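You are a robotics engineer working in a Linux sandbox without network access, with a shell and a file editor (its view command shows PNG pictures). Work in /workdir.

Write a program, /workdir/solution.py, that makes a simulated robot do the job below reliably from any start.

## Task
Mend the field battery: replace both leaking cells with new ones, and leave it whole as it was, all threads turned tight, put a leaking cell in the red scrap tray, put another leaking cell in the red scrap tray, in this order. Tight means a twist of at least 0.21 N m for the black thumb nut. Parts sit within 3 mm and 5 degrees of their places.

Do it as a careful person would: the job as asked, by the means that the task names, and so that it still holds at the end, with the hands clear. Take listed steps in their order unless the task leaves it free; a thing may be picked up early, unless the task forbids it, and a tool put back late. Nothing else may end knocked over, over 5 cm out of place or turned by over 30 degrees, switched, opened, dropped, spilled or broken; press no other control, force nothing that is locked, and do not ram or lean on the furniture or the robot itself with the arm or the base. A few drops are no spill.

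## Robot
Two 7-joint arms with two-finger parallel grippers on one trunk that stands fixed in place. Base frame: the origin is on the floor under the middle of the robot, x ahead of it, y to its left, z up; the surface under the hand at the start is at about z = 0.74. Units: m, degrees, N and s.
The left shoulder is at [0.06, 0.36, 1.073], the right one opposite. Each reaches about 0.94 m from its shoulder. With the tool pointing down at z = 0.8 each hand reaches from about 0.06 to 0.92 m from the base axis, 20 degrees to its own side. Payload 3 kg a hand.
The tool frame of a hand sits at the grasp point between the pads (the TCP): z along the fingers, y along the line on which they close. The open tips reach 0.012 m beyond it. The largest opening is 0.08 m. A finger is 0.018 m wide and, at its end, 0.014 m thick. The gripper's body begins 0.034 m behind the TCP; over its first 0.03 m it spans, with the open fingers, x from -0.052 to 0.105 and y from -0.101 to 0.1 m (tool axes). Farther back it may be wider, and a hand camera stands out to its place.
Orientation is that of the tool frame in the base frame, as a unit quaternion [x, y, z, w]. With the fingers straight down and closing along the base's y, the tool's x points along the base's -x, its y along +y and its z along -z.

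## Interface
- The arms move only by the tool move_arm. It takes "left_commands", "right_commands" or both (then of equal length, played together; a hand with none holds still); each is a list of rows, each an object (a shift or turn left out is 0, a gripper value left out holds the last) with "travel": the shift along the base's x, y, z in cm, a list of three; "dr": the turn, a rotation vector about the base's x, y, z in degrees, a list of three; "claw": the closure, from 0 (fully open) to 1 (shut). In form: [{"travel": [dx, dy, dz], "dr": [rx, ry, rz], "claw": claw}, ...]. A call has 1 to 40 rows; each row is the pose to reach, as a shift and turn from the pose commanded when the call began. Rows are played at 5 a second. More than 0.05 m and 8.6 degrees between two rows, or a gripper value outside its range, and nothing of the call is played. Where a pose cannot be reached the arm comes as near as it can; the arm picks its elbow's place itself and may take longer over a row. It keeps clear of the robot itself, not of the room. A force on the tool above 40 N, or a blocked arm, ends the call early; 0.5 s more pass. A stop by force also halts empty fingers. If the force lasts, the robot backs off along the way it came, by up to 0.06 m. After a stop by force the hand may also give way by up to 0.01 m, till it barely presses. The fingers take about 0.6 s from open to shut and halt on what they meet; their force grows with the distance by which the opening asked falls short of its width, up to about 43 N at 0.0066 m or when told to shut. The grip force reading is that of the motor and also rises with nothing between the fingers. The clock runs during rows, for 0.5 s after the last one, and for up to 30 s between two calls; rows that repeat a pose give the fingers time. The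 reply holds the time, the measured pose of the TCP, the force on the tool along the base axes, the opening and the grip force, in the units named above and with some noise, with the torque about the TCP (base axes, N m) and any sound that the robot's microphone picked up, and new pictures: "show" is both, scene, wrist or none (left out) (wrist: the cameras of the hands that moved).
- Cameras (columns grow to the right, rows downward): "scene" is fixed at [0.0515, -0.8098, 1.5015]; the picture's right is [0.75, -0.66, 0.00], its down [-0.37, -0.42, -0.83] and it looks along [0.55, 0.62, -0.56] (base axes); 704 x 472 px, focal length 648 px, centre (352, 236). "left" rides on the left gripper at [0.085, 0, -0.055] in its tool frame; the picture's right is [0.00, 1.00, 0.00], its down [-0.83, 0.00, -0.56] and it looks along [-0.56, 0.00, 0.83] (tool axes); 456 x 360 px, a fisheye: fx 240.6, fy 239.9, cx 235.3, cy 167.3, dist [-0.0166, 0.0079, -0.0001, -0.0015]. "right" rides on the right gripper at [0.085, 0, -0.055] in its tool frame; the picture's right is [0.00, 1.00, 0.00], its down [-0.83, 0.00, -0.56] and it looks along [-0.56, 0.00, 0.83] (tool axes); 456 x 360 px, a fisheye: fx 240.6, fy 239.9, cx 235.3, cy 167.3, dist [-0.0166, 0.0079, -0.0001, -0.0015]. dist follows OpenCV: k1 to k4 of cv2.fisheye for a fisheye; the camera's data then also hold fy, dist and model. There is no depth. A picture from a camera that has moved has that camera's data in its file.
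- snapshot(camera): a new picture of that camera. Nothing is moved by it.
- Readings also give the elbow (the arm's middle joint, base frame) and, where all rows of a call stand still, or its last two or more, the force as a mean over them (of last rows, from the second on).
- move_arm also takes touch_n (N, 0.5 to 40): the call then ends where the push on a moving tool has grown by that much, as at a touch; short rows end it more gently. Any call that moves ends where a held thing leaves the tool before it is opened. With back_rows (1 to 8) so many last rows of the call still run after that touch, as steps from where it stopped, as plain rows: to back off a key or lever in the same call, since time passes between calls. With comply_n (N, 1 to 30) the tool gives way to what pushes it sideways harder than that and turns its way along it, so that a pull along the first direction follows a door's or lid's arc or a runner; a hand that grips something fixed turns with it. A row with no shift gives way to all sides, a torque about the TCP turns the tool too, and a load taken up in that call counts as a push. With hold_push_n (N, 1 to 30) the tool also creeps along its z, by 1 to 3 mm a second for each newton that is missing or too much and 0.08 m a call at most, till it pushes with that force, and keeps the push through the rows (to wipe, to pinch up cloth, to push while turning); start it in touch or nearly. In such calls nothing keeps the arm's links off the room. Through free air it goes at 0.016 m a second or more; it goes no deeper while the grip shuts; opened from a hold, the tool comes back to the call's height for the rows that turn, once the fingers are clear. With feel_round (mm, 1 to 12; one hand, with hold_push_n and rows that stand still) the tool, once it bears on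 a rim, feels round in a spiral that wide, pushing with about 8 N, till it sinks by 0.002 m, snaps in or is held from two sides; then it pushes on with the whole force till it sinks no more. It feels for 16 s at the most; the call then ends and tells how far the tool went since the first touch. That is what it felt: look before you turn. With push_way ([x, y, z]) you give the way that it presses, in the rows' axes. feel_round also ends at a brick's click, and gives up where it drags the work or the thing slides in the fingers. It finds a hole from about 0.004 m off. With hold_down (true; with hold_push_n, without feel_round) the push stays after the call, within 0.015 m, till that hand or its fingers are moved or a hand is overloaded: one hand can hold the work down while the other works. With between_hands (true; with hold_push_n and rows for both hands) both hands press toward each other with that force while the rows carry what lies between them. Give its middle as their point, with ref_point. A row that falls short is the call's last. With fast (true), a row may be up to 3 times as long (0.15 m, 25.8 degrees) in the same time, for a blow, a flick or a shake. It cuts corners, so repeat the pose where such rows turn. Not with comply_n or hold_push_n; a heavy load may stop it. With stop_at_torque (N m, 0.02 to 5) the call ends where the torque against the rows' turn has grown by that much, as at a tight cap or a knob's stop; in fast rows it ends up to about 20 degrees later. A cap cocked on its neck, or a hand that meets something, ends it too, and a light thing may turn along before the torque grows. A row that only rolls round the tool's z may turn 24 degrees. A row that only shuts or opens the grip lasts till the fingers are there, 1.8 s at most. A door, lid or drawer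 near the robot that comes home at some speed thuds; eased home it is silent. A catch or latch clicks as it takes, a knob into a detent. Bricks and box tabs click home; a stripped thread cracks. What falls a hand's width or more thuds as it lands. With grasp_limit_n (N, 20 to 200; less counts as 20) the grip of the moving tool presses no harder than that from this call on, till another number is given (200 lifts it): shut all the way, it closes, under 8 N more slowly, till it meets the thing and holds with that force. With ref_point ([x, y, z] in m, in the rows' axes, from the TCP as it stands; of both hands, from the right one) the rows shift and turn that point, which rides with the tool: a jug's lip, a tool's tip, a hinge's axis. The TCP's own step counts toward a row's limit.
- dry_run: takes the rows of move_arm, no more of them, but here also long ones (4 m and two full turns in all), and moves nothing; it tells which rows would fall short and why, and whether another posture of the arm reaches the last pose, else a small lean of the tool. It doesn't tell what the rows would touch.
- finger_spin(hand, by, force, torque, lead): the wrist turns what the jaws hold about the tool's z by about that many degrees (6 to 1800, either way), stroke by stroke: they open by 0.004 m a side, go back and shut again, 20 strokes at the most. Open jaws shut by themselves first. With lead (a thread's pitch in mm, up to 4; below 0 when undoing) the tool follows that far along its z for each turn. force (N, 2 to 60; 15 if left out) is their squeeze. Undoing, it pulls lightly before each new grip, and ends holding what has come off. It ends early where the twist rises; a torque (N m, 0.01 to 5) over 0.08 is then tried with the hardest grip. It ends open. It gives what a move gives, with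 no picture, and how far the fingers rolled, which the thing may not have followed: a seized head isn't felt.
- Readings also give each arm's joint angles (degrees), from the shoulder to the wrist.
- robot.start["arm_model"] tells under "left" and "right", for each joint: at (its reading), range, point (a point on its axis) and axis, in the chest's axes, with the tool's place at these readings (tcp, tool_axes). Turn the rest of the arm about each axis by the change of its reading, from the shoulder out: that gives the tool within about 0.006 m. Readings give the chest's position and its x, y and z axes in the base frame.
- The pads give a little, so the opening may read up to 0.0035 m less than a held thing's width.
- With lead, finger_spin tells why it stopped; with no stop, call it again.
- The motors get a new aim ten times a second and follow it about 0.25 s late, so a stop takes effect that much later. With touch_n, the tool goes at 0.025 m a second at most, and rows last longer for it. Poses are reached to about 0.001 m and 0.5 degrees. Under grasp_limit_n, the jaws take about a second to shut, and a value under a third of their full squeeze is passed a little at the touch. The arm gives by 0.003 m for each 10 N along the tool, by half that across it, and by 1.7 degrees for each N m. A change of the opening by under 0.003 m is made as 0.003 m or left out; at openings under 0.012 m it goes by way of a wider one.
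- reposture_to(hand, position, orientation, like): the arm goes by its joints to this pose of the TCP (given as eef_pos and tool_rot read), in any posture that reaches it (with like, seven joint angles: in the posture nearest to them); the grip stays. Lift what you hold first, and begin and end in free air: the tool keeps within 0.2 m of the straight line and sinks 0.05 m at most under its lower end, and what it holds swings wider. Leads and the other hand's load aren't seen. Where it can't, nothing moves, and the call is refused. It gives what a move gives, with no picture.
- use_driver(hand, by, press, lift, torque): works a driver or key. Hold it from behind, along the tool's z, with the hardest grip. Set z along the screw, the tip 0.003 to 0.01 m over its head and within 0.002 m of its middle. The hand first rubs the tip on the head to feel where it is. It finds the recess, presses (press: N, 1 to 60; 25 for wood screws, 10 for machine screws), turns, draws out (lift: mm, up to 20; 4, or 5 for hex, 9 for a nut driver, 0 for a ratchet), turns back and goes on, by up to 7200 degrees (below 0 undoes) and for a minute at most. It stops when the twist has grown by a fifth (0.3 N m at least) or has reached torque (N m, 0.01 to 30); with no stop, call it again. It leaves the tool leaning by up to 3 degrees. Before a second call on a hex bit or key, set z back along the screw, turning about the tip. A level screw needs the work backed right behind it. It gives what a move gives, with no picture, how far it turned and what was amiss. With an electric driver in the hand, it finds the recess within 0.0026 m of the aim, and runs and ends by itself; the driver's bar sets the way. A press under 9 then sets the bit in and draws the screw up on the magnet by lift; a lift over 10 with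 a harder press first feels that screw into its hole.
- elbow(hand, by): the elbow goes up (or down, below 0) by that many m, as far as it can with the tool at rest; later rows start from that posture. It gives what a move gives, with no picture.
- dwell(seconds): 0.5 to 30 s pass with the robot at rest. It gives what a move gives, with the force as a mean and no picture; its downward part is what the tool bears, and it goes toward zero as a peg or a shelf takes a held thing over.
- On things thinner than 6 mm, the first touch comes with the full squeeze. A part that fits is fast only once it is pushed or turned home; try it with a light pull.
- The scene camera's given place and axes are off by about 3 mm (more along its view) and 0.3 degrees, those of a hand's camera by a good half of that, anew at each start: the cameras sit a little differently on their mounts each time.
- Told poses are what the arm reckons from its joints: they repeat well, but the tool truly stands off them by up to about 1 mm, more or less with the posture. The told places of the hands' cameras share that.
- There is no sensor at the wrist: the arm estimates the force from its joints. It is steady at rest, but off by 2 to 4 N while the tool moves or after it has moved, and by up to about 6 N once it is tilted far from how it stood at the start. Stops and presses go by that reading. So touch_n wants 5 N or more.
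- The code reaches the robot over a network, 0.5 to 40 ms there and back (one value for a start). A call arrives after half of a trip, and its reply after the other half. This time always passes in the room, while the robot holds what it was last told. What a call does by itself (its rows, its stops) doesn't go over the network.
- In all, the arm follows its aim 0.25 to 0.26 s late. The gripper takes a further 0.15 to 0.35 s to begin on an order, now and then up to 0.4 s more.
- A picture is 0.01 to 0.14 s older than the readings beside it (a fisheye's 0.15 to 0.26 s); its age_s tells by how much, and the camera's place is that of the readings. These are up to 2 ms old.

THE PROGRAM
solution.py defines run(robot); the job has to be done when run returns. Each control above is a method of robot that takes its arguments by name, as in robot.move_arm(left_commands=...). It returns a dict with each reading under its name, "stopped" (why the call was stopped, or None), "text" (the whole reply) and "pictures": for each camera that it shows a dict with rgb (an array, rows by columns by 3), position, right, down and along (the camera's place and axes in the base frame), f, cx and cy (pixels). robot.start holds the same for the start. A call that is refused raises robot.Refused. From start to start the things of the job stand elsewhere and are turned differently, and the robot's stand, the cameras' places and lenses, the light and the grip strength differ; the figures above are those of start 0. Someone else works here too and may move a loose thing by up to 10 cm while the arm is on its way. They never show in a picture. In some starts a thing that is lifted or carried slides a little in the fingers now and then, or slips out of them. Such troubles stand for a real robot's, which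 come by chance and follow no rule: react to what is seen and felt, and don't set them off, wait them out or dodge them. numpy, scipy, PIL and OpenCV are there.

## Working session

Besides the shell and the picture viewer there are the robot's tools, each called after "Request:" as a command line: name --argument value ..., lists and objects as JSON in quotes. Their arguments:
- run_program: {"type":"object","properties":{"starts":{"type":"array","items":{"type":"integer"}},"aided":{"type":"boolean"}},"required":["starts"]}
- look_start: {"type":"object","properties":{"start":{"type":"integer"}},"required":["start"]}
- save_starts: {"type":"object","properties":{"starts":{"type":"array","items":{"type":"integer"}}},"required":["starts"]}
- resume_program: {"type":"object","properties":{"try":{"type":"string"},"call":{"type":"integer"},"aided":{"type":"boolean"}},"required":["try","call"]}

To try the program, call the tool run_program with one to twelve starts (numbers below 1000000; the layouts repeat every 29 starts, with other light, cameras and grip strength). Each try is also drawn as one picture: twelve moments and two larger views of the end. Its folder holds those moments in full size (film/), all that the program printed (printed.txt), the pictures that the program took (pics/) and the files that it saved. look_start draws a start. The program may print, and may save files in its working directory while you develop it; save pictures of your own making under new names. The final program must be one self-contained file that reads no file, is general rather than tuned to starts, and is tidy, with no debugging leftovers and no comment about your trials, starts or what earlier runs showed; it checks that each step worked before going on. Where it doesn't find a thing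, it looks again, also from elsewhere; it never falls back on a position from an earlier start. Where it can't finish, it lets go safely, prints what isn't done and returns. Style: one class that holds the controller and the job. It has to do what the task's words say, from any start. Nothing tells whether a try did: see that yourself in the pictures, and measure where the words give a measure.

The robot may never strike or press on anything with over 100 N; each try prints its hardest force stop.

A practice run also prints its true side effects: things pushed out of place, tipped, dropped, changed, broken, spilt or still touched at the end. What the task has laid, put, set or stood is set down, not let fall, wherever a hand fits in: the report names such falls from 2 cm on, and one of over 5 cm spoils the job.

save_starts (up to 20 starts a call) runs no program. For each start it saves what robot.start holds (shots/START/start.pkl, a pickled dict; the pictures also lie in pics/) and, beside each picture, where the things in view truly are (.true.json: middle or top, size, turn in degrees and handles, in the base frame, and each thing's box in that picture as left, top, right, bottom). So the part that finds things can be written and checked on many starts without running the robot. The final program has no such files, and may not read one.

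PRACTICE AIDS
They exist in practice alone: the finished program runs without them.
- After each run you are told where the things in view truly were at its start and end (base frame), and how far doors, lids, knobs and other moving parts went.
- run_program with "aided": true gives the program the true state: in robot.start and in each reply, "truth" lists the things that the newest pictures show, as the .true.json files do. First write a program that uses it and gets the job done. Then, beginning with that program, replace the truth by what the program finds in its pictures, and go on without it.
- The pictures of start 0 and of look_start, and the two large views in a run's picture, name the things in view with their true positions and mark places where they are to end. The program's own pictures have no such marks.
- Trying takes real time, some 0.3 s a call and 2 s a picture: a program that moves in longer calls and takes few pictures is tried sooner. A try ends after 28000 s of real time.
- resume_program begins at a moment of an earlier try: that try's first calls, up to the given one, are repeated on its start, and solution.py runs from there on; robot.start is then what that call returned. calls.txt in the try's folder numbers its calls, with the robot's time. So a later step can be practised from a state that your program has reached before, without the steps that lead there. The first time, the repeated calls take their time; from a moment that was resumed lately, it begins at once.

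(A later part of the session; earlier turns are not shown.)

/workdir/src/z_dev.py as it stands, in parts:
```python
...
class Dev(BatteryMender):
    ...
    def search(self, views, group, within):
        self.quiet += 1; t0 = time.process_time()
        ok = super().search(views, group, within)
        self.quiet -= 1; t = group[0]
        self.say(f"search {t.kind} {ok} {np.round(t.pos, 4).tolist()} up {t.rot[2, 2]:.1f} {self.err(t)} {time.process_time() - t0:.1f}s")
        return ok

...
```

Request:
run_program --starts '[0,1,3,4,5,6,8,10,11,12,13,14]' --aided true

```text
start 0: the program ran to its end; ended at 898 s after 571 calls; force stops 0; side effects: none; picture: runs/022_start0/film.png
truly, at the start (base frame, m): blue dry cell middle [0.685, 0.015, 0.778], turned -90.0 degrees; blue dry cell middle [0.685, -0.031, 0.778], turned -90.0 degrees; blue dry cell middle [0.593, -0.238, 0.77], turned 37.0 degrees; blue dry cell middle [0.781, -0.253, 0.776], turned -74.0 degrees; blue dry cell middle [0.685, -0.169, 0.778], turned -90.0 degrees; blue dry cell middle [0.685, -0.215, 0.778], turned -90.0 degrees; yellow cell link middle [0.685, -0.008, 0.819], turned -90.0 degrees; yellow cell link middle [0.685, -0.1, 0.819], turned -90.0 degrees; yellow cell link middle [0.685, -0.192, 0.819], turned -90.0 degrees; clamp bar middle [0.685, -0.1, 0.82], turned -90.0 degrees; black thumb nut middle [0.685, 0.06, 0.833], turned -90.0 degrees; black thumb nut middle [0.685, -0.26, 0.833], turned -90.0 degrees; leaking cell middle [0.685, -0.077, 0.778], turned -90.0 degrees; leaking cell middle [0.685, -0.123, 0.778], turned -90.0 degrees; cells scrap top [0.665, 0.204, 0.744], turned -123.0 degrees; red scrap tray middle [0.665, 0.204, 0.76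], turned -123.0 degrees
truly, at the end (base frame, m): blue dry cell middle [0.684, 0.015, 0.778], turned -90.0 degrees; blue dry cell middle [0.684, -0.031, 0.778], turned -90.0 degrees; blue dry cell middle [0.684, -0.076, 0.778], turned 112.0 degrees; blue dry cell middle [0.684, -0.123, 0.778], turned -134.0 degrees; blue dry cell middle [0.684, -0.169, 0.778], turned -90.0 degrees; blue dry cell middle [0.684, -0.215, 0.778], turned -90.0 degrees; yellow cell link middle [0.684, -0.008, 0.819], turned -90.0 degrees; yellow cell link middle [0.684, -0.099, 0.819], turned -90.0 degrees; yellow cell link middle [0.684, -0.192, 0.819], turned -90.0 degrees; clamp bar middle [0.684, -0.1, 0.82], turned -90.0 degrees; black thumb nut middle [0.684, 0.06, 0.833], turned -12.0 degrees; black thumb nut middle [0.683, -0.26, 0.833], turned 57.0 degrees; leaking cell middle [0.677, 0.232, 0.774], turned -105.0 degrees; leaking cell middle [0.65, 0.188, 0.774], turned 0.0 degrees; cells scrap top [0.665, 0.204, 0.744], turned -123.0 degrees
A nut is tight at 0.29 N m.
A nut is tight at 0.31 N m.
The battery is mended and both cells are in the tray.
t 897.5 cpu 41

start 1: the program ran to its end; ended at 3503 s after 2333 calls; force stops 0; side effects: none; picture: runs/022_start1/film.png
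truly, at the start (base frame, m): blue dry cell middle [0.585, 0.115, 0.778], turned -90.0 degrees; blue dry cell middle [0.585, 0.069, 0.778], turned -90.0 degrees; blue dry cell middle [0.591, -0.35, 0.77], turned -65.0 degrees; blue dry cell middle [0.511, -0.297, 0.776], turned -99.0 degrees; blue dry cell middle [0.585, -0.069, 0.778], turned -90.0 degrees; blue dry cell middle [0.585, -0.115, 0.778], turned -90.0 degrees; yellow cell link middle [0.585, 0.092, 0.819], turned -90.0 degrees; yellow cell link middle [0.585, 0.0, 0.819], turned -90.0 degrees; yellow cell link middle [0.585, -0.092, 0.819], turned -90.0 degrees; clamp bar middle [0.585, 0.0, 0.82], turned -90.0 degrees; black thumb nut middle [0.585, 0.16, 0.833], turned -90.0 degrees; black thumb nut middle [0.585, -0.16, 0.833], turned -90.0 degrees; leaking cell middle [0.585, 0.023, 0.778], turned -90.0 degrees; leaking cell middle [0.585, -0.023, 0.778], turned -90.0 degrees; cells scrap top [0.5, 0.282, 0.744], turned -123.0 degrees; red scrap tray middle [0.5, 0.282, 0.76], turned -123.0 degrees
truly, at the end (base frame, m): blue dry cell middle [0.588, 0.115, 0.778], turned -97.0 degrees; blue dry cell middle [0.583, 0.069, 0.778], turned -95.0 degrees; blue dry cell middle [0.578, 0.023, 0.778], turned -56.0 degrees; blue dry cell middle [0.574, -0.022, 0.778], turned -105.0 degrees; blue dry cell middle [0.569, -0.068, 0.778], turned -95.0 degrees; blue dry cell middle [0.564, -0.114, 0.778], turned -95.0 degrees; yellow cell link middle [0.585, 0.092, 0.819], turned -96.0 degrees; yellow cell link middle [0.576, 0.001, 0.819], turned -95.0 degrees; yellow cell link middle [0.566, -0.09, 0.819], turned -96.0 degrees; clamp bar middle [0.575, 0.001, 0.82], turned -96.0 degrees; black thumb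 nut middle [0.592, 0.16, 0.833], turned -21.0 degrees; black thumb nut middle [0.559, -0.158, 0.833], turned -50.0 degrees; leaking cell middle [0.464, 0.45, 0.77], turned -89.0 degrees; leaking cell middle [0.367, 0.354, 0.77], turned -45.0 degrees; cells scrap top [0.5, 0.282, 0.744], turned -123.0 degrees; spare cell block middle [0.505, -0.329, 0.755], turned -99.0 degrees
A nut is tight at 0.28 N m.
Trouble: a nut bears only 0.15 N m.
Trouble: a nut bears only 0.22 N m.
Trouble: a nut bears only 0.15 N m.
Trouble: a nut bears only 0.13 N m.
Trouble: a nut bears only 0.06 N m.
Trouble: a nut bears only 0.04 N m.
Trouble: a nut bears only 0.01 N m.
Trouble: a nut bears only 0.02 N m.
Trouble: a nut bears only -0.01 N m.
Trouble: a nut bears only 0.02 N m.
Giving up: the nut could not be put in place.
Not done: mend the battery; put a leaking cell in the tray; put another leaking cell in the tray.
t 3503.1 cpu 80

start 3: the program ran to its end; ended at 3475 s after 2309 calls; force stops 0; side effects: none; picture: runs/022_start3/film.png
truly, at the start (base frame, m): blue dry cell middle [0.635, 0.115, 0.778], turned -90.0 degrees; blue dry cell middle [0.635, 0.069, 0.778], turned -90.0 degrees; blue dry cell middle [0.733, -0.036, 0.77], turned -55.0 degrees; blue dry cell middle [0.48, -0.173, 0.776], turned -59.0 degrees; blue dry cell middle [0.635, -0.069, 0.778], turned -90.0 degrees; blue dry cell middle [0.635, -0.115, 0.778], turned -90.0 degrees; yellow cell link middle [0.635, 0.092, 0.819], turned -90.0 degrees; yellow cell link middle [0.635, 0.0, 0.819], turned -90.0 degrees; yellow cell link middle [0.635, -0.092, 0.819], turned -90.0 degrees; clamp bar middle [0.635, 0.0, 0.82], turned -90.0 degrees; black thumb nut middle [0.635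, 0.16, 0.833], turned -90.0 degrees; black thumb nut middle [0.635, -0.16, 0.833], turned -90.0 degrees; leaking cell middle [0.635, 0.023, 0.778], turned -90.0 degrees; leaking cell middle [0.635, -0.023, 0.778], turned -90.0 degrees; cells scrap top [0.508, 0.181, 0.744], turned -116.0 degrees; spare cell block middle [0.496, -0.2, 0.755], turned -59.0 degrees
truly, at the end (base frame, m): blue dry cell middle [0.641, 0.116, 0.778], turned -91.0 degrees; blue dry cell middle [0.64, 0.07, 0.778], turned -91.0 degrees; blue dry cell middle [0.638, 0.024, 0.778], turned -147.0 degrees; blue dry cell middle [0.637, -0.022, 0.778], turned -30.0 degrees; blue dry cell middle [0.636, -0.068, 0.778], turned -92.0 degrees; blue dry cell middle [0.634, -0.114, 0.778], turned -92.0 degrees; yellow cell link middle [0.641, 0.093, 0.819], turned -92.0 degrees; yellow cell link middle [0.638, 0.001, 0.819], turned -92.0 degrees; yellow cell link middle [0.636, -0.091, 0.819], turned -92.0 degrees; clamp bar middle [0.639, 0.0, 0.82], turned -92.0 degrees; black thumb nut middle [0.643, 0.161, 0.833], turned -23.0 degrees; black thumb nut middle [0.633, -0.159, 0.833], turned 48.0 degrees; leaking cell middle [0.4, 0.402, 0.77], turned -89.0 degrees; leaking cell middle [0.399, 0.289, 0.77], turned -45.0 degrees; cells scrap top [0.508, 0.181, 0.744], turned -116.0 degrees; spare cell block middle [0.496, -0.201, 0.755], turned -58.0 degrees
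A nut is tight at 0.34 N m.
Trouble: a nut bears only 0.13 N m.
Trouble: a nut bears only 0.13 N m.
Trouble: a nut bears only -0.02 N m.
Trouble: a nut bears only 0.18 N m.
Trouble: a nut bears only 0.12 N m.
Trouble: a nut bears only 0.19 N m.
Trouble: a nut bears only 0.11 N m.
Trouble: a nut bears only 0.20 N m.
Trouble: a nut bears only 0.12 N m.
Trouble: a nut bears only 0.16 N m.
Giving up: the nut could not be put in place.
Not done: mend the battery; put a leaking cell in the tray; put another leaking cell in the tray.
t 3474.9 cpu 83

start 4: the program ran to its end; ended at 610 s after 377 calls; force stops 0; side effects: none; picture: runs/022_start4/film.png
truly, at the start (base frame, m): blue dry cell middle [0.585, 0.165, 0.778], turned -90.0 degrees; blue dry cell middle [0.585, 0.119, 0.778], turned -90.0 degrees; blue dry cell middle [0.627, -0.263, 0.77], turned 161.0 degrees; blue dry cell middle [0.486, -0.156, 0.776], turned -106.0 degrees; blue dry cell middle [0.585, -0.019, 0.778], turned -90.0 degrees; blue dry cell middle [0.585, -0.065, 0.778], turned -90.0 degrees; yellow cell link middle [0.585, 0.142, 0.819], turned -90.0 degrees; yellow cell link middle [0.585, 0.05, 0.819], turned -90.0 degrees; yellow cell link middle [0.585, -0.042, 0.819], turned -90.0 degrees; clamp bar middle [0.585, 0.05, 0.82], turned -90.0 degrees; black thumb nut middle [0.585, 0.21, 0.833], turned -90.0 degrees; black thumb nut middle [0.585, -0.11, 0.833], turned -90.0 degrees; leaking cell middle [0.585, 0.073, 0.778], turned -90.0 degrees; leaking cell middle [0.585, 0.027, 0.778], turned -90.0 degrees; cells scrap top [0.552, 0.383, 0.744], turned -87.0 degrees; red scrap tray middle [0.552, 0.383, 0.76], turned -87.0 degrees
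truly, at the end (base frame, m): blue dry cell middle [0.585, 0.165, 0.778], turned -90.0 degrees; blue dry cell middle [0.585, 0.119, 0.778], turned -90.0 degrees; blue dry cell middle [0.627, -0.263, 0.77], turned 161.0 degrees; blue dry cell middle [0.486, -0.156, 0.776], turned -106.0 degrees; blue dry cell middle [0.585, -0.019, 0.778], turned -90.0 degrees; blue dry cell middle [0.584, -0.065, 0.778], turned -90.0 degrees; yellow cell link middle [0.584, 0.142, 0.819], turned -90.0 degrees; yellow cell link middle [0.584, 0.05, 0.819], turned -90.0 degrees; yellow cell link middle [0.584, -0.042, 0.819], turned -90.0 degrees; clamp bar middle [0.585, 0.05, 0.82], turned -90.0 degrees; black thumb nut middle [0.48, 0.176, 0.748], turned -99.0 degrees; black thumb nut middle [0.48, -0.016, 0.748], turned 121.0 degrees; leaking cell middle [0.585, 0.073, 0.778], turned -90.0 degrees; leaking cell middle [0.585, 0.027, 0.778], turned -90.0 degrees; cells scrap top [0.552, 0.383, 0.744], turned -87.0 degrees; red scrap tray middle [0.552, 0.383, 0.76], turned -87.0 degrees
Trouble: the bar slipped out of the fingers.
Trouble: the bar is not where it was.
Trouble: the bar is nowhere to be seen.
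Trouble: the bar is out of reach.
Trouble: the bar is out of reach.
Trouble: the bar is out of reach.
Trouble: the bar is out of reach.
Trouble: the bar is nowhere to be seen.
Trouble: the bar is out of reach.
Trouble: the bar is out of reach.
Giving up: the bar could not be put in place.
Not done: mend the battery; put a leaking cell in the tray; put another leaking cell in the tray.
t 609.8 cpu 93

start 5: the program ran to its end; ended at 1294 s after 841 calls; force stops 0; side effects: none; picture: runs/022_start5/film.png
truly, at the start (base frame, m): blue dry cell middle [0.685, 0.065, 0.778], turned -90.0 degrees; blue dry cell middle [0.685, 0.019, 0.778], turned -90.0 degrees; blue dry cell middle [0.681, -0.495, 0.77], turned 7.0 degrees; blue dry cell middle [0.779, -0.195, 0.776], turned -101.0 degrees; blue dry cell middle [0.685, -0.119, 0.778], turned -90.0 degrees; blue dry cell middle [0.685, -0.165, 0.778], turned -90.0 degrees; yellow cell link middle [0.685, 0.042, 0.819], turned -90.0 degrees; yellow cell link middle [0.685, -0.05, 0.819], turned -90.0 degrees; yellow cell link middle [0.685, -0.142, 0.819], turned -90.0 degrees; clamp bar middle [0.685, -0.05, 0.82], turned -90.0 degrees; black thumb nut middle [0.685, 0.11, 0.833], turned -90.0 degrees; black thumb nut middle [0.685, -0.21, 0.833], turned -90.0 degrees; leaking cell middle [0.685, -0.027, 0.778], turned -90.0 degrees; leaking cell middle [0.685, -0.073, 0.778], turned -90.0 degrees; cells scrap top [0.558, 0.237, 0.744], turned -82.0 degrees; red scrap tray middle [0.558, 0.237, 0.76], turned -82.0 degrees
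truly, at the end (base frame, m): blue dry cell middle [0.685, 0.064, 0.778], turned -90.0 degrees; blue dry cell middle [0.684, 0.018, 0.778], turned -90.0 degrees; blue dry cell middle [0.684, -0.028, 0.778], turned -23.0 degrees; blue dry cell middle [0.684, -0.074, 0.778], turned -161.0 degrees; blue dry cell middle [0.684, -0.12, 0.778], turned -90.0 degrees; blue dry cell middle [0.683, -0.166, 0.778], turned -90.0 degrees; yellow cell link middle [0.685, 0.041, 0.819], turned -91.0 degrees; yellow cell link middle [0.685, -0.051, 0.819], turned -90.0 degrees; yellow cell link middle [0.684, -0.143, 0.819], turned -91.0 degrees; clamp bar middle [0.497, 0.011, 0.746], turned -90.0 degrees; black thumb nut middle [0.576, 0.032, 0.748], turned 78.0 degrees; black thumb nut middle [0.576, -0.209, 0.748], turned 117.0 degrees; leaking cell middle [0.481, 0.387, 0.77], turned -91.0 degrees; leaking cell middle [0.593, 0.403, 0.77], turned -90.0 degrees; cells scrap top [0.561, 0.238, 0.744], turned -80.0 degrees; red scrap tray middle [0.561, 0.238, 0.76], turned -80.0 degrees
Trouble: the bar slipped out of the fingers.
Trouble: the bar does not go into its place.
Trouble: the bar does not go into its place.
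Trouble: the holder is not where it was.
Trouble: the bar does not go into its place.
Trouble: the bar does not go into its place.
Trouble: the bar does not go into its place.
Trouble: the bar slipped out of the fingers.
Trouble: the bar does not go into its place.
Trouble: the bar does not go into its place.
Giving up: the bar could not be put in place.
Not done: mend the battery; put a leaking cell in the tray; put another leaking cell in the tray.
t 1294.5 cpu 120

start 6: the program ran to its end; ended at 706 s after 473 calls; force stops 0; side effects: none; picture: runs/022_start6/film.png
truly, at the start (base frame, m): blue dry cell middle [0.585, 0.165, 0.778], turned -90.0 degrees; blue dry cell middle [0.585, 0.119, 0.778], turned -90.0 degrees; blue dry cell middle [0.617, -0.321, 0.77], turned -89.0 degrees; blue dry cell middle [0.538, -0.208, 0.776], turned -114.0 degrees; blue dry cell middle [0.585, -0.019, 0.778], turned -90.0 degrees; blue dry cell middle [0.585, -0.065, 0.778], turned -90.0 degrees; yellow cell link middle [0.585, 0.142, 0.819], turned -90.0 degrees; yellow cell link middle [0.585, 0.05, 0.819], turned -90.0 degrees; yellow cell link middle [0.585, -0.042, 0.819], turned -90.0 degrees; clamp bar middle [0.585, 0.05, 0.82], turned -90.0 degrees; black thumb nut middle [0.585, 0.21, 0.833], turned -90.0 degrees; black thumb nut middle [0.585, -0.11, 0.833], turned -90.0 degrees; leaking cell middle [0.585, 0.073, 0.778], turned -90.0 degrees; leaking cell middle [0.585, 0.027, 0.778], turned -90.0 degrees; cells scrap top [0.547, 0.334, 0.744], turned 17.0 degrees; cell holder middle [0.585, 0.05, 0.789], turned -90.0 degrees
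truly, at the end (base frame, m): blue dry cell middle [0.585, 0.165, 0.778], turned -90.0 degrees; blue dry cell middle [0.585, 0.119, 0.778], turned -90.0 degrees; blue dry cell middle [0.617, -0.321, 0.77], turned -89.0 degrees; blue dry cell middle [0.538, -0.208, 0.776], turned -114.0 degrees; blue dry cell middle [0.585, -0.019, 0.778], turned -90.0 degrees; blue dry cell middle [0.585, -0.065, 0.778], turned -90.0 degrees; yellow cell link middle [0.585, 0.142, 0.819], turned -90.0 degrees; yellow cell link middle [0.585, 0.05, 0.819], turned -90.0 degrees; yellow cell link middle [0.585, -0.042, 0.819], turned -90.0 degrees; clamp bar middle [0.584, 0.05, 0.82], turned -90.0 degrees; black thumb nut middle [0.481, 0.128, 0.748], turned -100.0 degrees; black thumb nut middle [0.48, -0.063, 0.748], turned 124.0 degrees; leaking cell middle [0.585, 0.073, 0.778], turned -90.0 degrees; leaking cell middle [0.585, 0.027, 0.778], turned -90.0 degrees; cells scrap top [0.547, 0.334, 0.744], turned 17.0 degrees; red scrap tray middle [0.547, 0.334, 0.76], turned 17.0 degrees
Trouble: the nut is not where it was.
Trouble: the nut is not where it was.
Trouble: the nut is not where it was.
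Trouble: the nut is not where it was.
Trouble: the nut is not where it was.
Trouble: the nut is not where it was.
Trouble: the nut is not where it was.
Trouble: the nut is not where it was.
Trouble: the nut is not where it was.
Trouble: the nut is not where it was.
Giving up: the nut could not be put in place.
Not done: mend the battery; put a leaking cell in the tray; put another leaking cell in the tray.
t 706.5 cpu 42

start 8: the program ran to its end; ended at 1581 s after 1069 calls; force stops 0; side effects: none; picture: runs/022_start8/film.png
truly, at the start (base frame, m): blue dry cell middle [0.685, 0.115, 0.778], turned -90.0 degrees; blue dry cell middle [0.685, 0.069, 0.778], turned -90.0 degrees; blue dry cell middle [0.789, -0.229, 0.77], turned -92.0 degrees; blue dry cell middle [0.631, -0.26, 0.776], turned -119.0 degrees; blue dry cell middle [0.685, -0.069, 0.778], turned -90.0 degrees; blue dry cell middle [0.685, -0.115, 0.778], turned -90.0 degrees; yellow cell link middle [0.685, 0.092, 0.819], turned -90.0 degrees; yellow cell link middle [0.685, 0.0, 0.819], turned -90.0 degrees; yellow cell link middle [0.685, -0.092, 0.819], turned -90.0 degrees; clamp bar middle [0.685, 0.0, 0.82], turned -90.0 degrees; black thumb nut middle [0.685, 0.16, 0.833], turned -90.0 degrees; black thumb nut middle [0.685, -0.16, 0.833], turned -90.0 degrees; leaking cell middle [0.685, 0.023, 0.778], turned -90.0 degrees; leaking cell middle [0.685, -0.023, 0.778], turned -90.0 degrees; cells scrap top [0.597, 0.307, 0.744], turned -65.0 degrees; red scrap tray middle [0.597, 0.307, 0.76], turned -65.0 degrees
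truly, at the end (base frame, m): blue dry cell middle [0.687, 0.117, 0.778], turned -91.0 degrees; blue dry cell middle [0.687, 0.071, 0.778], turned -91.0 degrees; blue dry cell middle [0.686, 0.025, 0.778], turned -152.0 degrees; blue dry cell middle [0.686, -0.021, 0.778], turned -89.0 degrees; blue dry cell middle [0.685, -0.067, 0.778], turned -91.0 degrees; blue dry cell middle [0.684, -0.113, 0.778], turned -91.0 degrees; yellow cell link middle [0.687, 0.094, 0.819], turned -91.0 degrees; yellow cell link middle [0.686, 0.002, 0.819], turned -90.0 degrees; yellow cell link middle [0.685, -0.09, 0.819], turned -91.0 degrees; clamp bar middle [0.687, 0.002, 0.82], turned -91.0 degrees; black thumb nut middle [0.689, 0.162, 0.833], turned -24.0 degrees; black thumb nut middle [0.683, -0.158, 0.833], turned 33.0 degrees; leaking cell middle [0.586, 0.336, 0.774], turned -90.0 degrees; leaking cell middle [0.609, 0.287, 0.774], turned -90.0 degrees; cells scrap top [0.597, 0.307, 0.744], turned -65.0 degrees; red scrap tray middle [0.597, 0.307, 0.76], turned -65.0 degrees
Trouble: the nut is not where it was.
A nut is tight at 0.33 N m.
Trouble: a nut bears only 0.20 N m.
Trouble: a nut bears only 0.23 N m.
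A nut is tight at 0.33 N m.
The battery is mended and both cells are in the tray.
t 1581.3 cpu 56

start 10: the program ran to its end; ended at 1340 s after 861 calls; force stops 0; side effects: none; picture: runs/022_start10/film.png
truly, at the start (base frame, m): blue dry cell middle [0.585, 0.115, 0.778], turned -90.0 degrees; blue dry cell middle [0.642, -0.245, 0.77], turned 51.0 degrees; blue dry cell middle [0.502, -0.235, 0.776], turned -87.0 degrees; yellow cell link middle [0.585, 0.092, 0.819], turned -90.0 degrees; yellow cell link middle [0.585, 0.0, 0.819], turned -90.0 degrees; yellow cell link middle [0.585, -0.092, 0.819], turned -90.0 degrees; clamp bar middle [0.585, 0.0, 0.82], turned -90.0 degrees; black thumb nut middle [0.585, 0.16, 0.833], turned -90.0 degrees; black thumb nut middle [0.585, -0.16, 0.833], turned -90.0 degrees; leaking cell middle [0.585, 0.023, 0.778], turned -90.0 degrees; cells scrap top [0.715, 0.246, 0.744], turned -113.0 degrees; spare cell block middle [0.503, -0.267, 0.755], turned -87.0 degrees; red scrap tray middle [0.715, 0.246, 0.76], turned -113.0 degrees; leaflet middle [0.887, -0.119, 0.873], turned -111.0 degrees; cell holder middle [0.585, 0.0, 0.789], turned -90.0 degrees
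truly, at the end (base frame, m): blue dry cell middle [0.584, 0.118, 0.778], turned -91.0 degrees; blue dry cell middle [0.584, 0.071, 0.778], turned -91.0 degrees; blue dry cell middle [0.583, 0.025, 0.778], turned 51.0 degrees; blue dry cell middle [0.583, -0.021, 0.778], turned -89.0 degrees; blue dry cell middle [0.581, -0.066, 0.778], turned -91.0 degrees; blue dry cell middle [0.58, -0.112, 0.778], turned -91.0 degrees; yellow cell link middle [0.584, 0.095, 0.819], turned -91.0 degrees; yellow cell link middle [0.583, 0.003, 0.819], turned -90.0 degrees; yellow cell link middle [0.581, -0.089, 0.819], turned -91.0 degrees; clamp bar middle [0.583, 0.003, 0.82], turned -91.0 degrees; black thumb nut middle [0.585, 0.163, 0.833], turned 165.0 degrees; black thumb nut middle [0.58, -0.157, 0.833], turned -60.0 degrees; leaking cell middle [0.726, 0.275, 0.774], turned -90.0 degrees; leaking cell middle [0.704, 0.224, 0.774], turned 4.0 degrees; cells scrap top [0.715, 0.246, 0.744], turned -113.0 degrees; spare cell block middle [0.503, -0.267, 0.755], turned -87.0 degrees
Trouble: a nut bears only 0.21 N m.
A nut is tight at 0.27 N m.
A nut is tight at 0.27 N m.
The battery is mended and both cells are in the tray.
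t 1339.5 cpu 49

start 11: the program ran to its end; ended at 985 s after 631 calls; force stops 0; side effects: none; picture: runs/022_start11/film.png
truly, at the start (base frame, m): blue dry cell middle [0.685, 0.065, 0.778], turned -90.0 degrees; blue dry cell middle [0.685, 0.019, 0.778], turned -90.0 degrees; blue dry cell middle [0.774, -0.191, 0.77], turned 28.0 degrees; blue dry cell middle [0.613, -0.311, 0.776], turned -117.0 degrees; blue dry cell middle [0.685, -0.119, 0.778], turned -90.0 degrees; blue dry cell middle [0.685, -0.165, 0.778], turned -90.0 degrees; yellow cell link middle [0.685, 0.042, 0.819], turned -90.0 degrees; yellow cell link middle [0.685, -0.05, 0.819], turned -90.0 degrees; yellow cell link middle [0.685, -0.142, 0.819], turned -90.0 degrees; clamp bar middle [0.685, -0.05, 0.82], turned -90.0 degrees; black thumb nut middle [0.685, 0.11, 0.833], turned -90.0 degrees; black thumb nut middle [0.685, -0.21, 0.833], turned -90.0 degrees; leaking cell middle [0.685, -0.027, 0.778], turned -90.0 degrees; leaking cell middle [0.685, -0.073, 0.778], turned -90.0 degrees; cells scrap top [0.563, 0.15, 0.744], turned -74.0 degrees; red scrap tray middle [0.563, 0.15, 0.76], turned -74.0 degrees
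truly, at the end (base frame, m): blue dry cell middle [0.687, 0.066, 0.778], turned -91.0 degrees; blue dry cell middle [0.686, 0.02, 0.778], turned -91.0 degrees; blue dry cell middle [0.686, -0.026, 0.778], turned -33.0 degrees; blue dry cell middle [0.685, -0.072, 0.778], turned -86.0 degrees; blue dry cell middle [0.685, -0.118, 0.778], turned -91.0 degrees; blue dry cell middle [0.684, -0.164, 0.778], turned -91.0 degrees; yellow cell link middle [0.687, 0.043, 0.819], turned -91.0 degrees; yellow cell link middle [0.685, -0.049, 0.819], turned -91.0 degrees; yellow cell link middle [0.685, -0.141, 0.819], turned -90.0 degrees; clamp bar middle [0.686, -0.049, 0.82], turned -91.0 degrees; black thumb nut middle [0.687, 0.111, 0.833], turned -154.0 degrees; black thumb nut middle [0.683, -0.209, 0.833], turned 30.0 degrees; leaking cell middle [0.554, 0.178, 0.774], turned -45.0 degrees; leaking cell middle [0.57, 0.126, 0.774], turned -1.0 degrees; cells scrap top [0.563, 0.15, 0.744], turned -74.0 degrees; spare cell block middle [0.598, -0.34, 0.755], turned -117.0 degrees
Trouble: the nut slipped out of the fingers.
Trouble: something is in the way to the nut.
Trouble: the new cell slipped out of the fingers.
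A nut is tight at 0.34 N m.
A nut is tight at 0.33 N m.
The battery is mended and both cells are in the tray.
t 984.5 cpu 56

start 12: the program ran to its end; ended at 2373 s after 1579 calls; force stops 0; side effects: none; picture: runs/022_start12/film.png
truly, at the start (base frame, m): blue dry cell middle [0.635, 0.115, 0.778], turned -90.0 degrees; blue dry cell middle [0.635, 0.069, 0.778], turned -90.0 degrees; blue dry cell middle [0.507, -0.171, 0.77], turned -25.0 degrees; blue dry cell middle [0.765, -0.155, 0.776], turned -101.0 degrees; blue dry cell middle [0.635, -0.069, 0.778], turned -90.0 degrees; blue dry cell middle [0.635, -0.115, 0.778], turned -90.0 degrees; yellow cell link middle [0.635, 0.092, 0.819], turned -90.0 degrees; yellow cell link middle [0.635, 0.0, 0.819], turned -90.0 degrees; yellow cell link middle [0.635, -0.092, 0.819], turned -90.0 degrees; clamp bar middle [0.635, 0.0, 0.82], turned -90.0 degrees; black thumb nut middle [0.635, 0.16, 0.833], turned -90.0 degrees; black thumb nut middle [0.635, -0.16, 0.833], turned -90.0 degrees; leaking cell middle [0.635, 0.023, 0.778], turned -90.0 degrees; leaking cell middle [0.635, -0.023, 0.778], turned -90.0 degrees; cells scrap top [0.695, 0.313, 0.744], turned -90.0 degrees; red scrap tray middle [0.695, 0.313, 0.76], turned -90.0 degrees
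truly, at the end (base frame, m): blue dry cell middle [0.641, 0.119, 0.778], turned -96.0 degrees; blue dry cell middle [0.639, 0.073, 0.778], turned -94.0 degrees; blue dry cell middle [0.637, 0.027, 0.778], turned 18.0 degrees; blue dry cell middle [0.634, -0.018, 0.778], turned -80.0 degrees; blue dry cell middle [0.632, -0.065, 0.778], turned -92.0 degrees; blue dry cell middle [0.629, -0.11, 0.778], turned -93.0 degrees; yellow cell link middle [0.64, 0.096, 0.819], turned -93.0 degrees; yellow cell link middle [0.635, 0.004, 0.819], turned -94.0 degrees; yellow cell link middle [0.63, -0.087, 0.819], turned -93.0 degrees; clamp bar middle [0.635, 0.005, 0.82], turned -93.0 degrees; black thumb nut middle [0.644, 0.164, 0.833], turned -128.0 degrees; black thumb nut middle [0.626, -0.155, 0.834], turned 148.0 degrees; leaking cell middle [0.69, 0.344, 0.774], turned -91.0 degrees; leaking cell middle [0.69, 0.29, 0.774], turned -75.0 degrees; cells scrap top [0.695, 0.313, 0.744], turned -90.0 degrees; red scrap tray middle [0.695, 0.313, 0.76], turned -90.0 degrees
A nut is tight at 0.46 N m.
Trouble: a nut bears only 0.17 N m.
Trouble: a nut bears only 0.17 N m.
Trouble: a nut bears only 0.14 N m.
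Trouble: a nut bears only 0.15 N m.
Trouble: a nut bears only 0.24 N m.
A nut is tight at 0.28 N m.
The battery is mended and both cells are in the tray.
t 2373.1 cpu 67

start 13: the program ran to its end; ended at 878 s after 553 calls; force stops 0; side effects: none; picture: runs/022_start13/film.png
truly, at the start (base frame, m): blue dry cell middle [0.635, 0.065, 0.778], turned -90.0 degrees; blue dry cell middle [0.635, 0.019, 0.778], turned -90.0 degrees; blue dry cell middle [0.696, -0.325, 0.77], turned 10.0 degrees; blue dry cell middle [0.543, -0.251, 0.776], turned -102.0 degrees; blue dry cell middle [0.635, -0.119, 0.778], turned -90.0 degrees; blue dry cell middle [0.635, -0.165, 0.778], turned -90.0 degrees; yellow cell link middle [0.635, 0.042, 0.819], turned -90.0 degrees; yellow cell link middle [0.635, -0.05, 0.819], turned -90.0 degrees; yellow cell link middle [0.635, -0.142, 0.819], turned -90.0 degrees; clamp bar middle [0.635, -0.05, 0.82], turned -90.0 degrees; black thumb nut middle [0.635, 0.11, 0.833], turned -90.0 degrees; black thumb nut middle [0.635, -0.21, 0.833], turned -90.0 degrees; leaking cell middle [0.635, -0.027, 0.778], turned -90.0 degrees; leaking cell middle [0.635, -0.073, 0.778], turned -90.0 degrees; cells scrap top [0.621, 0.265, 0.744], turned -111.0 degrees; red scrap tray middle [0.621, 0.265, 0.76], turned -111.0 degrees
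truly, at the end (base frame, m): blue dry cell middle [0.636, 0.067, 0.778], turned -91.0 degrees; blue dry cell middle [0.636, 0.021, 0.778], turned -91.0 degrees; blue dry cell middle [0.634, -0.025, 0.778], turned -21.0 degrees; blue dry cell middle [0.634, -0.071, 0.778], turned -74.0 degrees; blue dry cell middle [0.634, -0.117, 0.778], turned -91.0 degrees; blue dry cell middle [0.633, -0.163, 0.778], turned -91.0 degrees; yellow cell link middle [0.636, 0.044, 0.819], turned -91.0 degrees; yellow cell link middle [0.635, -0.048, 0.819], turned -90.0 degrees; yellow cell link middle [0.633, -0.14, 0.819], turned -91.0 degrees; clamp bar middle [0.635, -0.048, 0.82], turned -91.0 degrees; black thumb nut middle [0.637, 0.112, 0.833], turned -12.0 degrees; black thumb nut middle [0.632, -0.208, 0.833], turned 23.0 degrees; leaking cell middle [0.633, 0.294, 0.774], turned -90.0 degrees; leaking cell middle [0.612, 0.243, 0.774], turned -45.0 degrees; cells scrap top [0.621, 0.265, 0.744], turned -111.0 degrees; spare cell block middle [0.536, -0.282, 0.755], turned -102.0 degrees
A nut is tight at 0.36 N m.
A nut is tight at 0.41 N m.
The battery is mended and both cells are in the tray.
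t 877.6 cpu 40

start 14: the program ran to its end; ended at 1412 s after 946 calls; force stops 0; side effects: none; picture: runs/022_start14/film.png
truly, at the start (base frame, m): blue dry cell middle [0.635, 0.065, 0.778], turned -90.0 degrees; blue dry cell middle [0.635, 0.019, 0.778], turned -90.0 degrees; blue dry cell middle [0.528, -0.039, 0.77], turned -172.0 degrees; blue dry cell middle [0.616, -0.341, 0.776], turned -91.0 degrees; blue dry cell middle [0.635, -0.119, 0.778], turned -90.0 degrees; blue dry cell middle [0.635, -0.165, 0.778], turned -90.0 degrees; yellow cell link middle [0.635, 0.042, 0.819], turned -90.0 degrees; yellow cell link middle [0.635, -0.05, 0.819], turned -90.0 degrees; yellow cell link middle [0.635, -0.142, 0.819], turned -90.0 degrees; clamp bar middle [0.635, -0.05, 0.82], turned -90.0 degrees; black thumb nut middle [0.635, 0.11, 0.833], turned -90.0 degrees; black thumb nut middle [0.635, -0.21, 0.833], turned -90.0 degrees; leaking cell middle [0.635, -0.027, 0.778], turned -90.0 degrees; leaking cell middle [0.635, -0.073, 0.778], turned -90.0 degrees; cells scrap top [0.638, 0.237, 0.744], turned -97.0 degrees; red scrap tray middle [0.638, 0.237, 0.76], turned -97.0 degrees
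truly, at the end (base frame, m): blue dry cell middle [0.637, 0.066, 0.778], turned -91.0 degrees; blue dry cell middle [0.636, 0.02, 0.778], turned -91.0 degrees; blue dry cell middle [0.636, -0.026, 0.778], turned -82.0 degrees; blue dry cell middle [0.636, -0.073, 0.778], turned -62.0 degrees; blue dry cell middle [0.635, -0.118, 0.778], turned -91.0 degrees; blue dry cell middle [0.634, -0.164, 0.778], turned -91.0 degrees; yellow cell link middle [0.637, 0.043, 0.819], turned -91.0 degrees; yellow cell link middle [0.636, -0.049, 0.819], turned -91.0 degrees; yellow cell link middle [0.635, -0.141, 0.819], turned -91.0 degrees; clamp bar middle [0.636, -0.05, 0.82], turned -91.0 degrees; black thumb nut middle [0.637, 0.111, 0.833], turned 67.0 degrees; black thumb nut middle [0.634, -0.209, 0.833], turned 27.0 degrees; leaking cell middle [0.641, 0.267, 0.774], turned -89.0 degrees; leaking cell middle [0.635, 0.214, 0.774], turned -146.0 degrees; cells scrap top [0.638, 0.237, 0.744], turned -97.0 degrees; spare cell block middle [0.615, -0.373, 0.755], turned -91.0 degrees
Trouble: the leaking cell slipped out of the fingers.
A nut is tight at 0.30 N m.
Trouble: a nut bears only 0.24 N m.
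A nut is tight at 0.30 N m.
Trouble: the leaking cell slipped out of the fingers.
The battery is mended and both cells are in the tray.
t 1412.0 cpu 62
```

```bash
cd /workdir && cat > tq.py <<'E'
# torque traces in tighten
import sys,re,glob
import numpy as np
for d in sys.argv[1:]:
    L=open(d+'/log.txt').read().split('\n'); on=False; cur=[]; k=0
    for l in L:
        w=l.split()
        if len(w)<2: continue
        if not l.split(' ',1)[1].startswith('  '):
            if cur: print('     ',force,len(cur),' '.join(f'{c:.2f}' for c in cur)); cur=[]
            on=w[1]=='tighten'
            if on: k+=1; print(d,l)
            if k>3: break
        elif on and 'move' in l:
            if 'grasp_limit' in l:
                if cur and len(cur)>3: print('     ',force,len(cur),' '.join(f'{c:.2f}' for c in cur))
                elif cur: print('      s',cur[0],end='')
                cur=[]; force=re.search(r"grasp_limit_n': (\d+)",l).group(1)
            else: cur.append(float(re.search(r' T(\S+)',l).group(1)))
E
python3 tq.py runs/022_start1 runs/022_start3 | cut -c1-200
```

```text
runs/022_start1 363 tighten nut  [left] t582.4
      s -0.14      20 4 -0.06 -0.09 0.00 0.04
      20 4 -0.12 -0.20 0.03 -0.04
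      20 4 -0.17 -0.16 -0.02 -0.03
      20 4 -0.05 -0.16 -0.03 -0.04
      20 4 -0.03 -0.08 -0.07 -0.09
      20 4 0.02 -0.16 0.03 -0.20
      20 4 -0.12 0.02 0.02 -0.10
      20 4 -0.07 -0.19 -0.10 -0.08
      20 4 0.11 -0.01 -0.01 -0.05
      35 12 0.16 0.04 0.14 0.19 0.28 0.25 -0.08 -0.03 0.02 -0.07 -0.10 -0.11
      35 12 0.15 0.20 0.09 0.41 -0.11 0.05 0.01 0.03 0.31 0.04 -0.08 -0.01
      35 12 0.28 0.17 0.15 0.15 0.04 0.15 0.22 0.28 0.26 -0.08 -0.13 0.00
      200 13 0.26 0.23 0.17 0.19 0.23 0.29 0.42 0.19 0.34 0.05 -0.15 -0.01 -0.07
runs/022_start1 486 tighten nut  [right] t755.4
      s -0.16      20 4 -0.18 -0.15 -0.09 -0.15
      20 4 -0.16 -0.12 -0.16 -0.10
      20 4 -0.15 -0.12 -0.17 -0.07
      20 4 -0.12 -0.14 -0.10 -0.05
      20 4 -0.14 -0.08 -0.17 -0.10
      20 4 -0.03 -0.04 -0.12 -0.14
      20 4 -0.05 -0.03 -0.19 -0.25
      20 4 0.05 -0.10 -0.08 -0.13
      20 4 0.02 -0.14 -0.13 -0.15
      35 12 0.19 0.07 0.30 0.22 0.21 0.01 -0.03 -0.10 0.08 -0.18 -0.14 -0.20
      35 12 0.16 0.16 0.33 0.20 0.22 0.00 0.04 0.17 0.03 -0.19 -0.04 -0.01
      35 12 0.21 0.07 0.26 0.18 0.15 0.13 0.01 0.14 0.20 -0.07 -0.09 -0.08
      200 12 0.27 0.22 0.41 0.16 0.28 -0.04 0.08 0.09 0.32 0.00 -0.15 -0.09
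      200 11 0.30 0.28 0.41 0.39 0.33 0.04 0.04 0.02 0.10 -0.05 -0.06
runs/022_start1 678 tighten nut  [right] t1042.5
      s -0.12      20 4 -0.07 -0.05 -0.04 -0.08
      20 4 -0.04 -0.06 -0.20 -0.16
      20 4 -0.06 -0.06 -0.14 -0.04
      20 4 -0.19 -0.14 -0.12 0.00
      20 4 -0.02 -0.01 -0.08 -0.11
      20 4 -0.08 -0.04 -0.11 -0.14
      20 4 -0.11 -0.11 -0.08 -0.05
      20 4 0.03 -0.12 -0.07 -0.06
      20 4 0.05 -0.15 -0.12 -0.11
      35 12 0.15 0.26 0.18 0.24 -0.01 -0.03 -0.01 0.21 -0.05 -0.11 -0.19 -0.25
      35 12 0.13 0.27 0.34 0.21 -0.03 -0.02 0.19 0.06 0.19 -0.10 -0.14 -0.11
      35 12 0.07 0.30 0.29 0.28 -0.10 -0.03 0.06 0.09 0.14 -0.13 -0.02 -0.07
      200 12 0.32 0.41 0.32 0.32 0.09 0.18 0.18 0.05 -0.10 -0.11 -0.09 0.00
      200 11 0.37 0.44 0.50 0.23 0.07 0.26 0.21 0.35 0.22 -0.17 0.00
runs/022_start1 876 tighten nut  [right] t1342.9
runs/022_start3 369 tighten nut  [right] t587.2
      s 0.23      20 4 0.15 0.22 0.12 0.27
      20 4 0.23 0.13 0.21 0.16
      20 4 0.19 0.04 0.04 0.14
      20 4 0.13 0.13 0.13 0.14
      20 4 0.21 0.26 -0.01 0.00
      20 4 0.08 0.21 0.16 0.16
      20 4 0.21 0.14 0.23 0.17
      20 4 0.09 0.20 0.18 0.17
      20 4 0.42 0.25 0.08 0.20
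      35 13 0.41 0.36 0.35 0.40 0.40 0.50 0.12 0.28 0.33 0.21 0.22 0.16 0.20
runs/022_start3 453 tighten nut  [left] t718.0
      s -0.09      20 4 -0.09 -0.07 -0.06 -0.11
      20 4 -0.14 -0.10 -0.26 -0.27
      20 4 -0.03 -0.12 -0.17 -0.09
      20 4 -0.07 -0.09 -0.07 -0.09
      20 4 -0.15 -0.12 -0.18 -0.15
      20 4 -0.28 -0.23 -0.22 -0.21
      20 4 -0.14 -0.12 -0.10 -0.15
      20 4 0.17 -0.02 -0.11 -0.14
      20 4 0.04 -0.10 -0.12 -0.15
      35 12 0.18 0.02 -0.05 0.12 0.12 -0.03 -0.08 -0.07 0.05 -0.16 -0.20 -0.15
      35 12 0.15 0.20 0.20 0.16 0.25 -0.03 0.04 0.02 -0.06 -0.18 -0.21 -0.16
      35 12 0.25 0.20 0.36 0.15 0.09 0.10 0.07 0.07 -0.04 -0.18 -0.19 -0.14
      200 12 0.26 0.26 0.46 0.36 0.49 0.03 0.09 0.13 -0.01 -0.19 -0.20 -0.14
      200 11 0.19 0.33 0.32 0.16 0.33 0.10 0.14 0.01 0.06 -0.13 -0.30
runs/022_start3 650 tighten nut  [left] t1008.6
      s -0.1      20 4 -0.20 -0.19 -0.18 -0.15
      20 4 -0.15 -0.16 -0.29 -0.22
      20 4 -0.13 -0.10 -0.20 -0.18
      20 4 -0.21 -0.13 -0.24 -0.19
      20 4 -0.12 -0.14 -0.18 -0.17
      20 4 -0.26 -0.16 -0.22 -0.20
      20 4 -0.09 -0.17 -0.13 -0.12
      20 4 -0.13 -0.22 -0.27 -0.31
      20 4 -0.14 -0.16 -0.17 -0.17
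      35 12 0.20 0.13 -0.06 0.08 0.02 0.13 0.14 0.11 0.19 -0.10 -0.20 -0.19
      35 12 0.05 -0.07 -0.16 -0.04 0.08 0.11 0.04 0.09 0.17 -0.16 -0.24 -0.16
      35 12 0.10 -0.04 -0.14 -0.13 -0.01 0.03 0.01 0.09 -0.02 -0.34 -0.21 -0.21
      200 12 0.24 -0.05 -0.06 0.15 0.06 0.20 0.20 0.39 0.20 -0.18 -0.33 -0.24
      200 11 0.23 -0.05 0.14 0.02 0.08 0.04 0.23 0.26 0.16 -0.29 -0.26
runs/022_start3 842 tighten nut  [left] t1292.7
```

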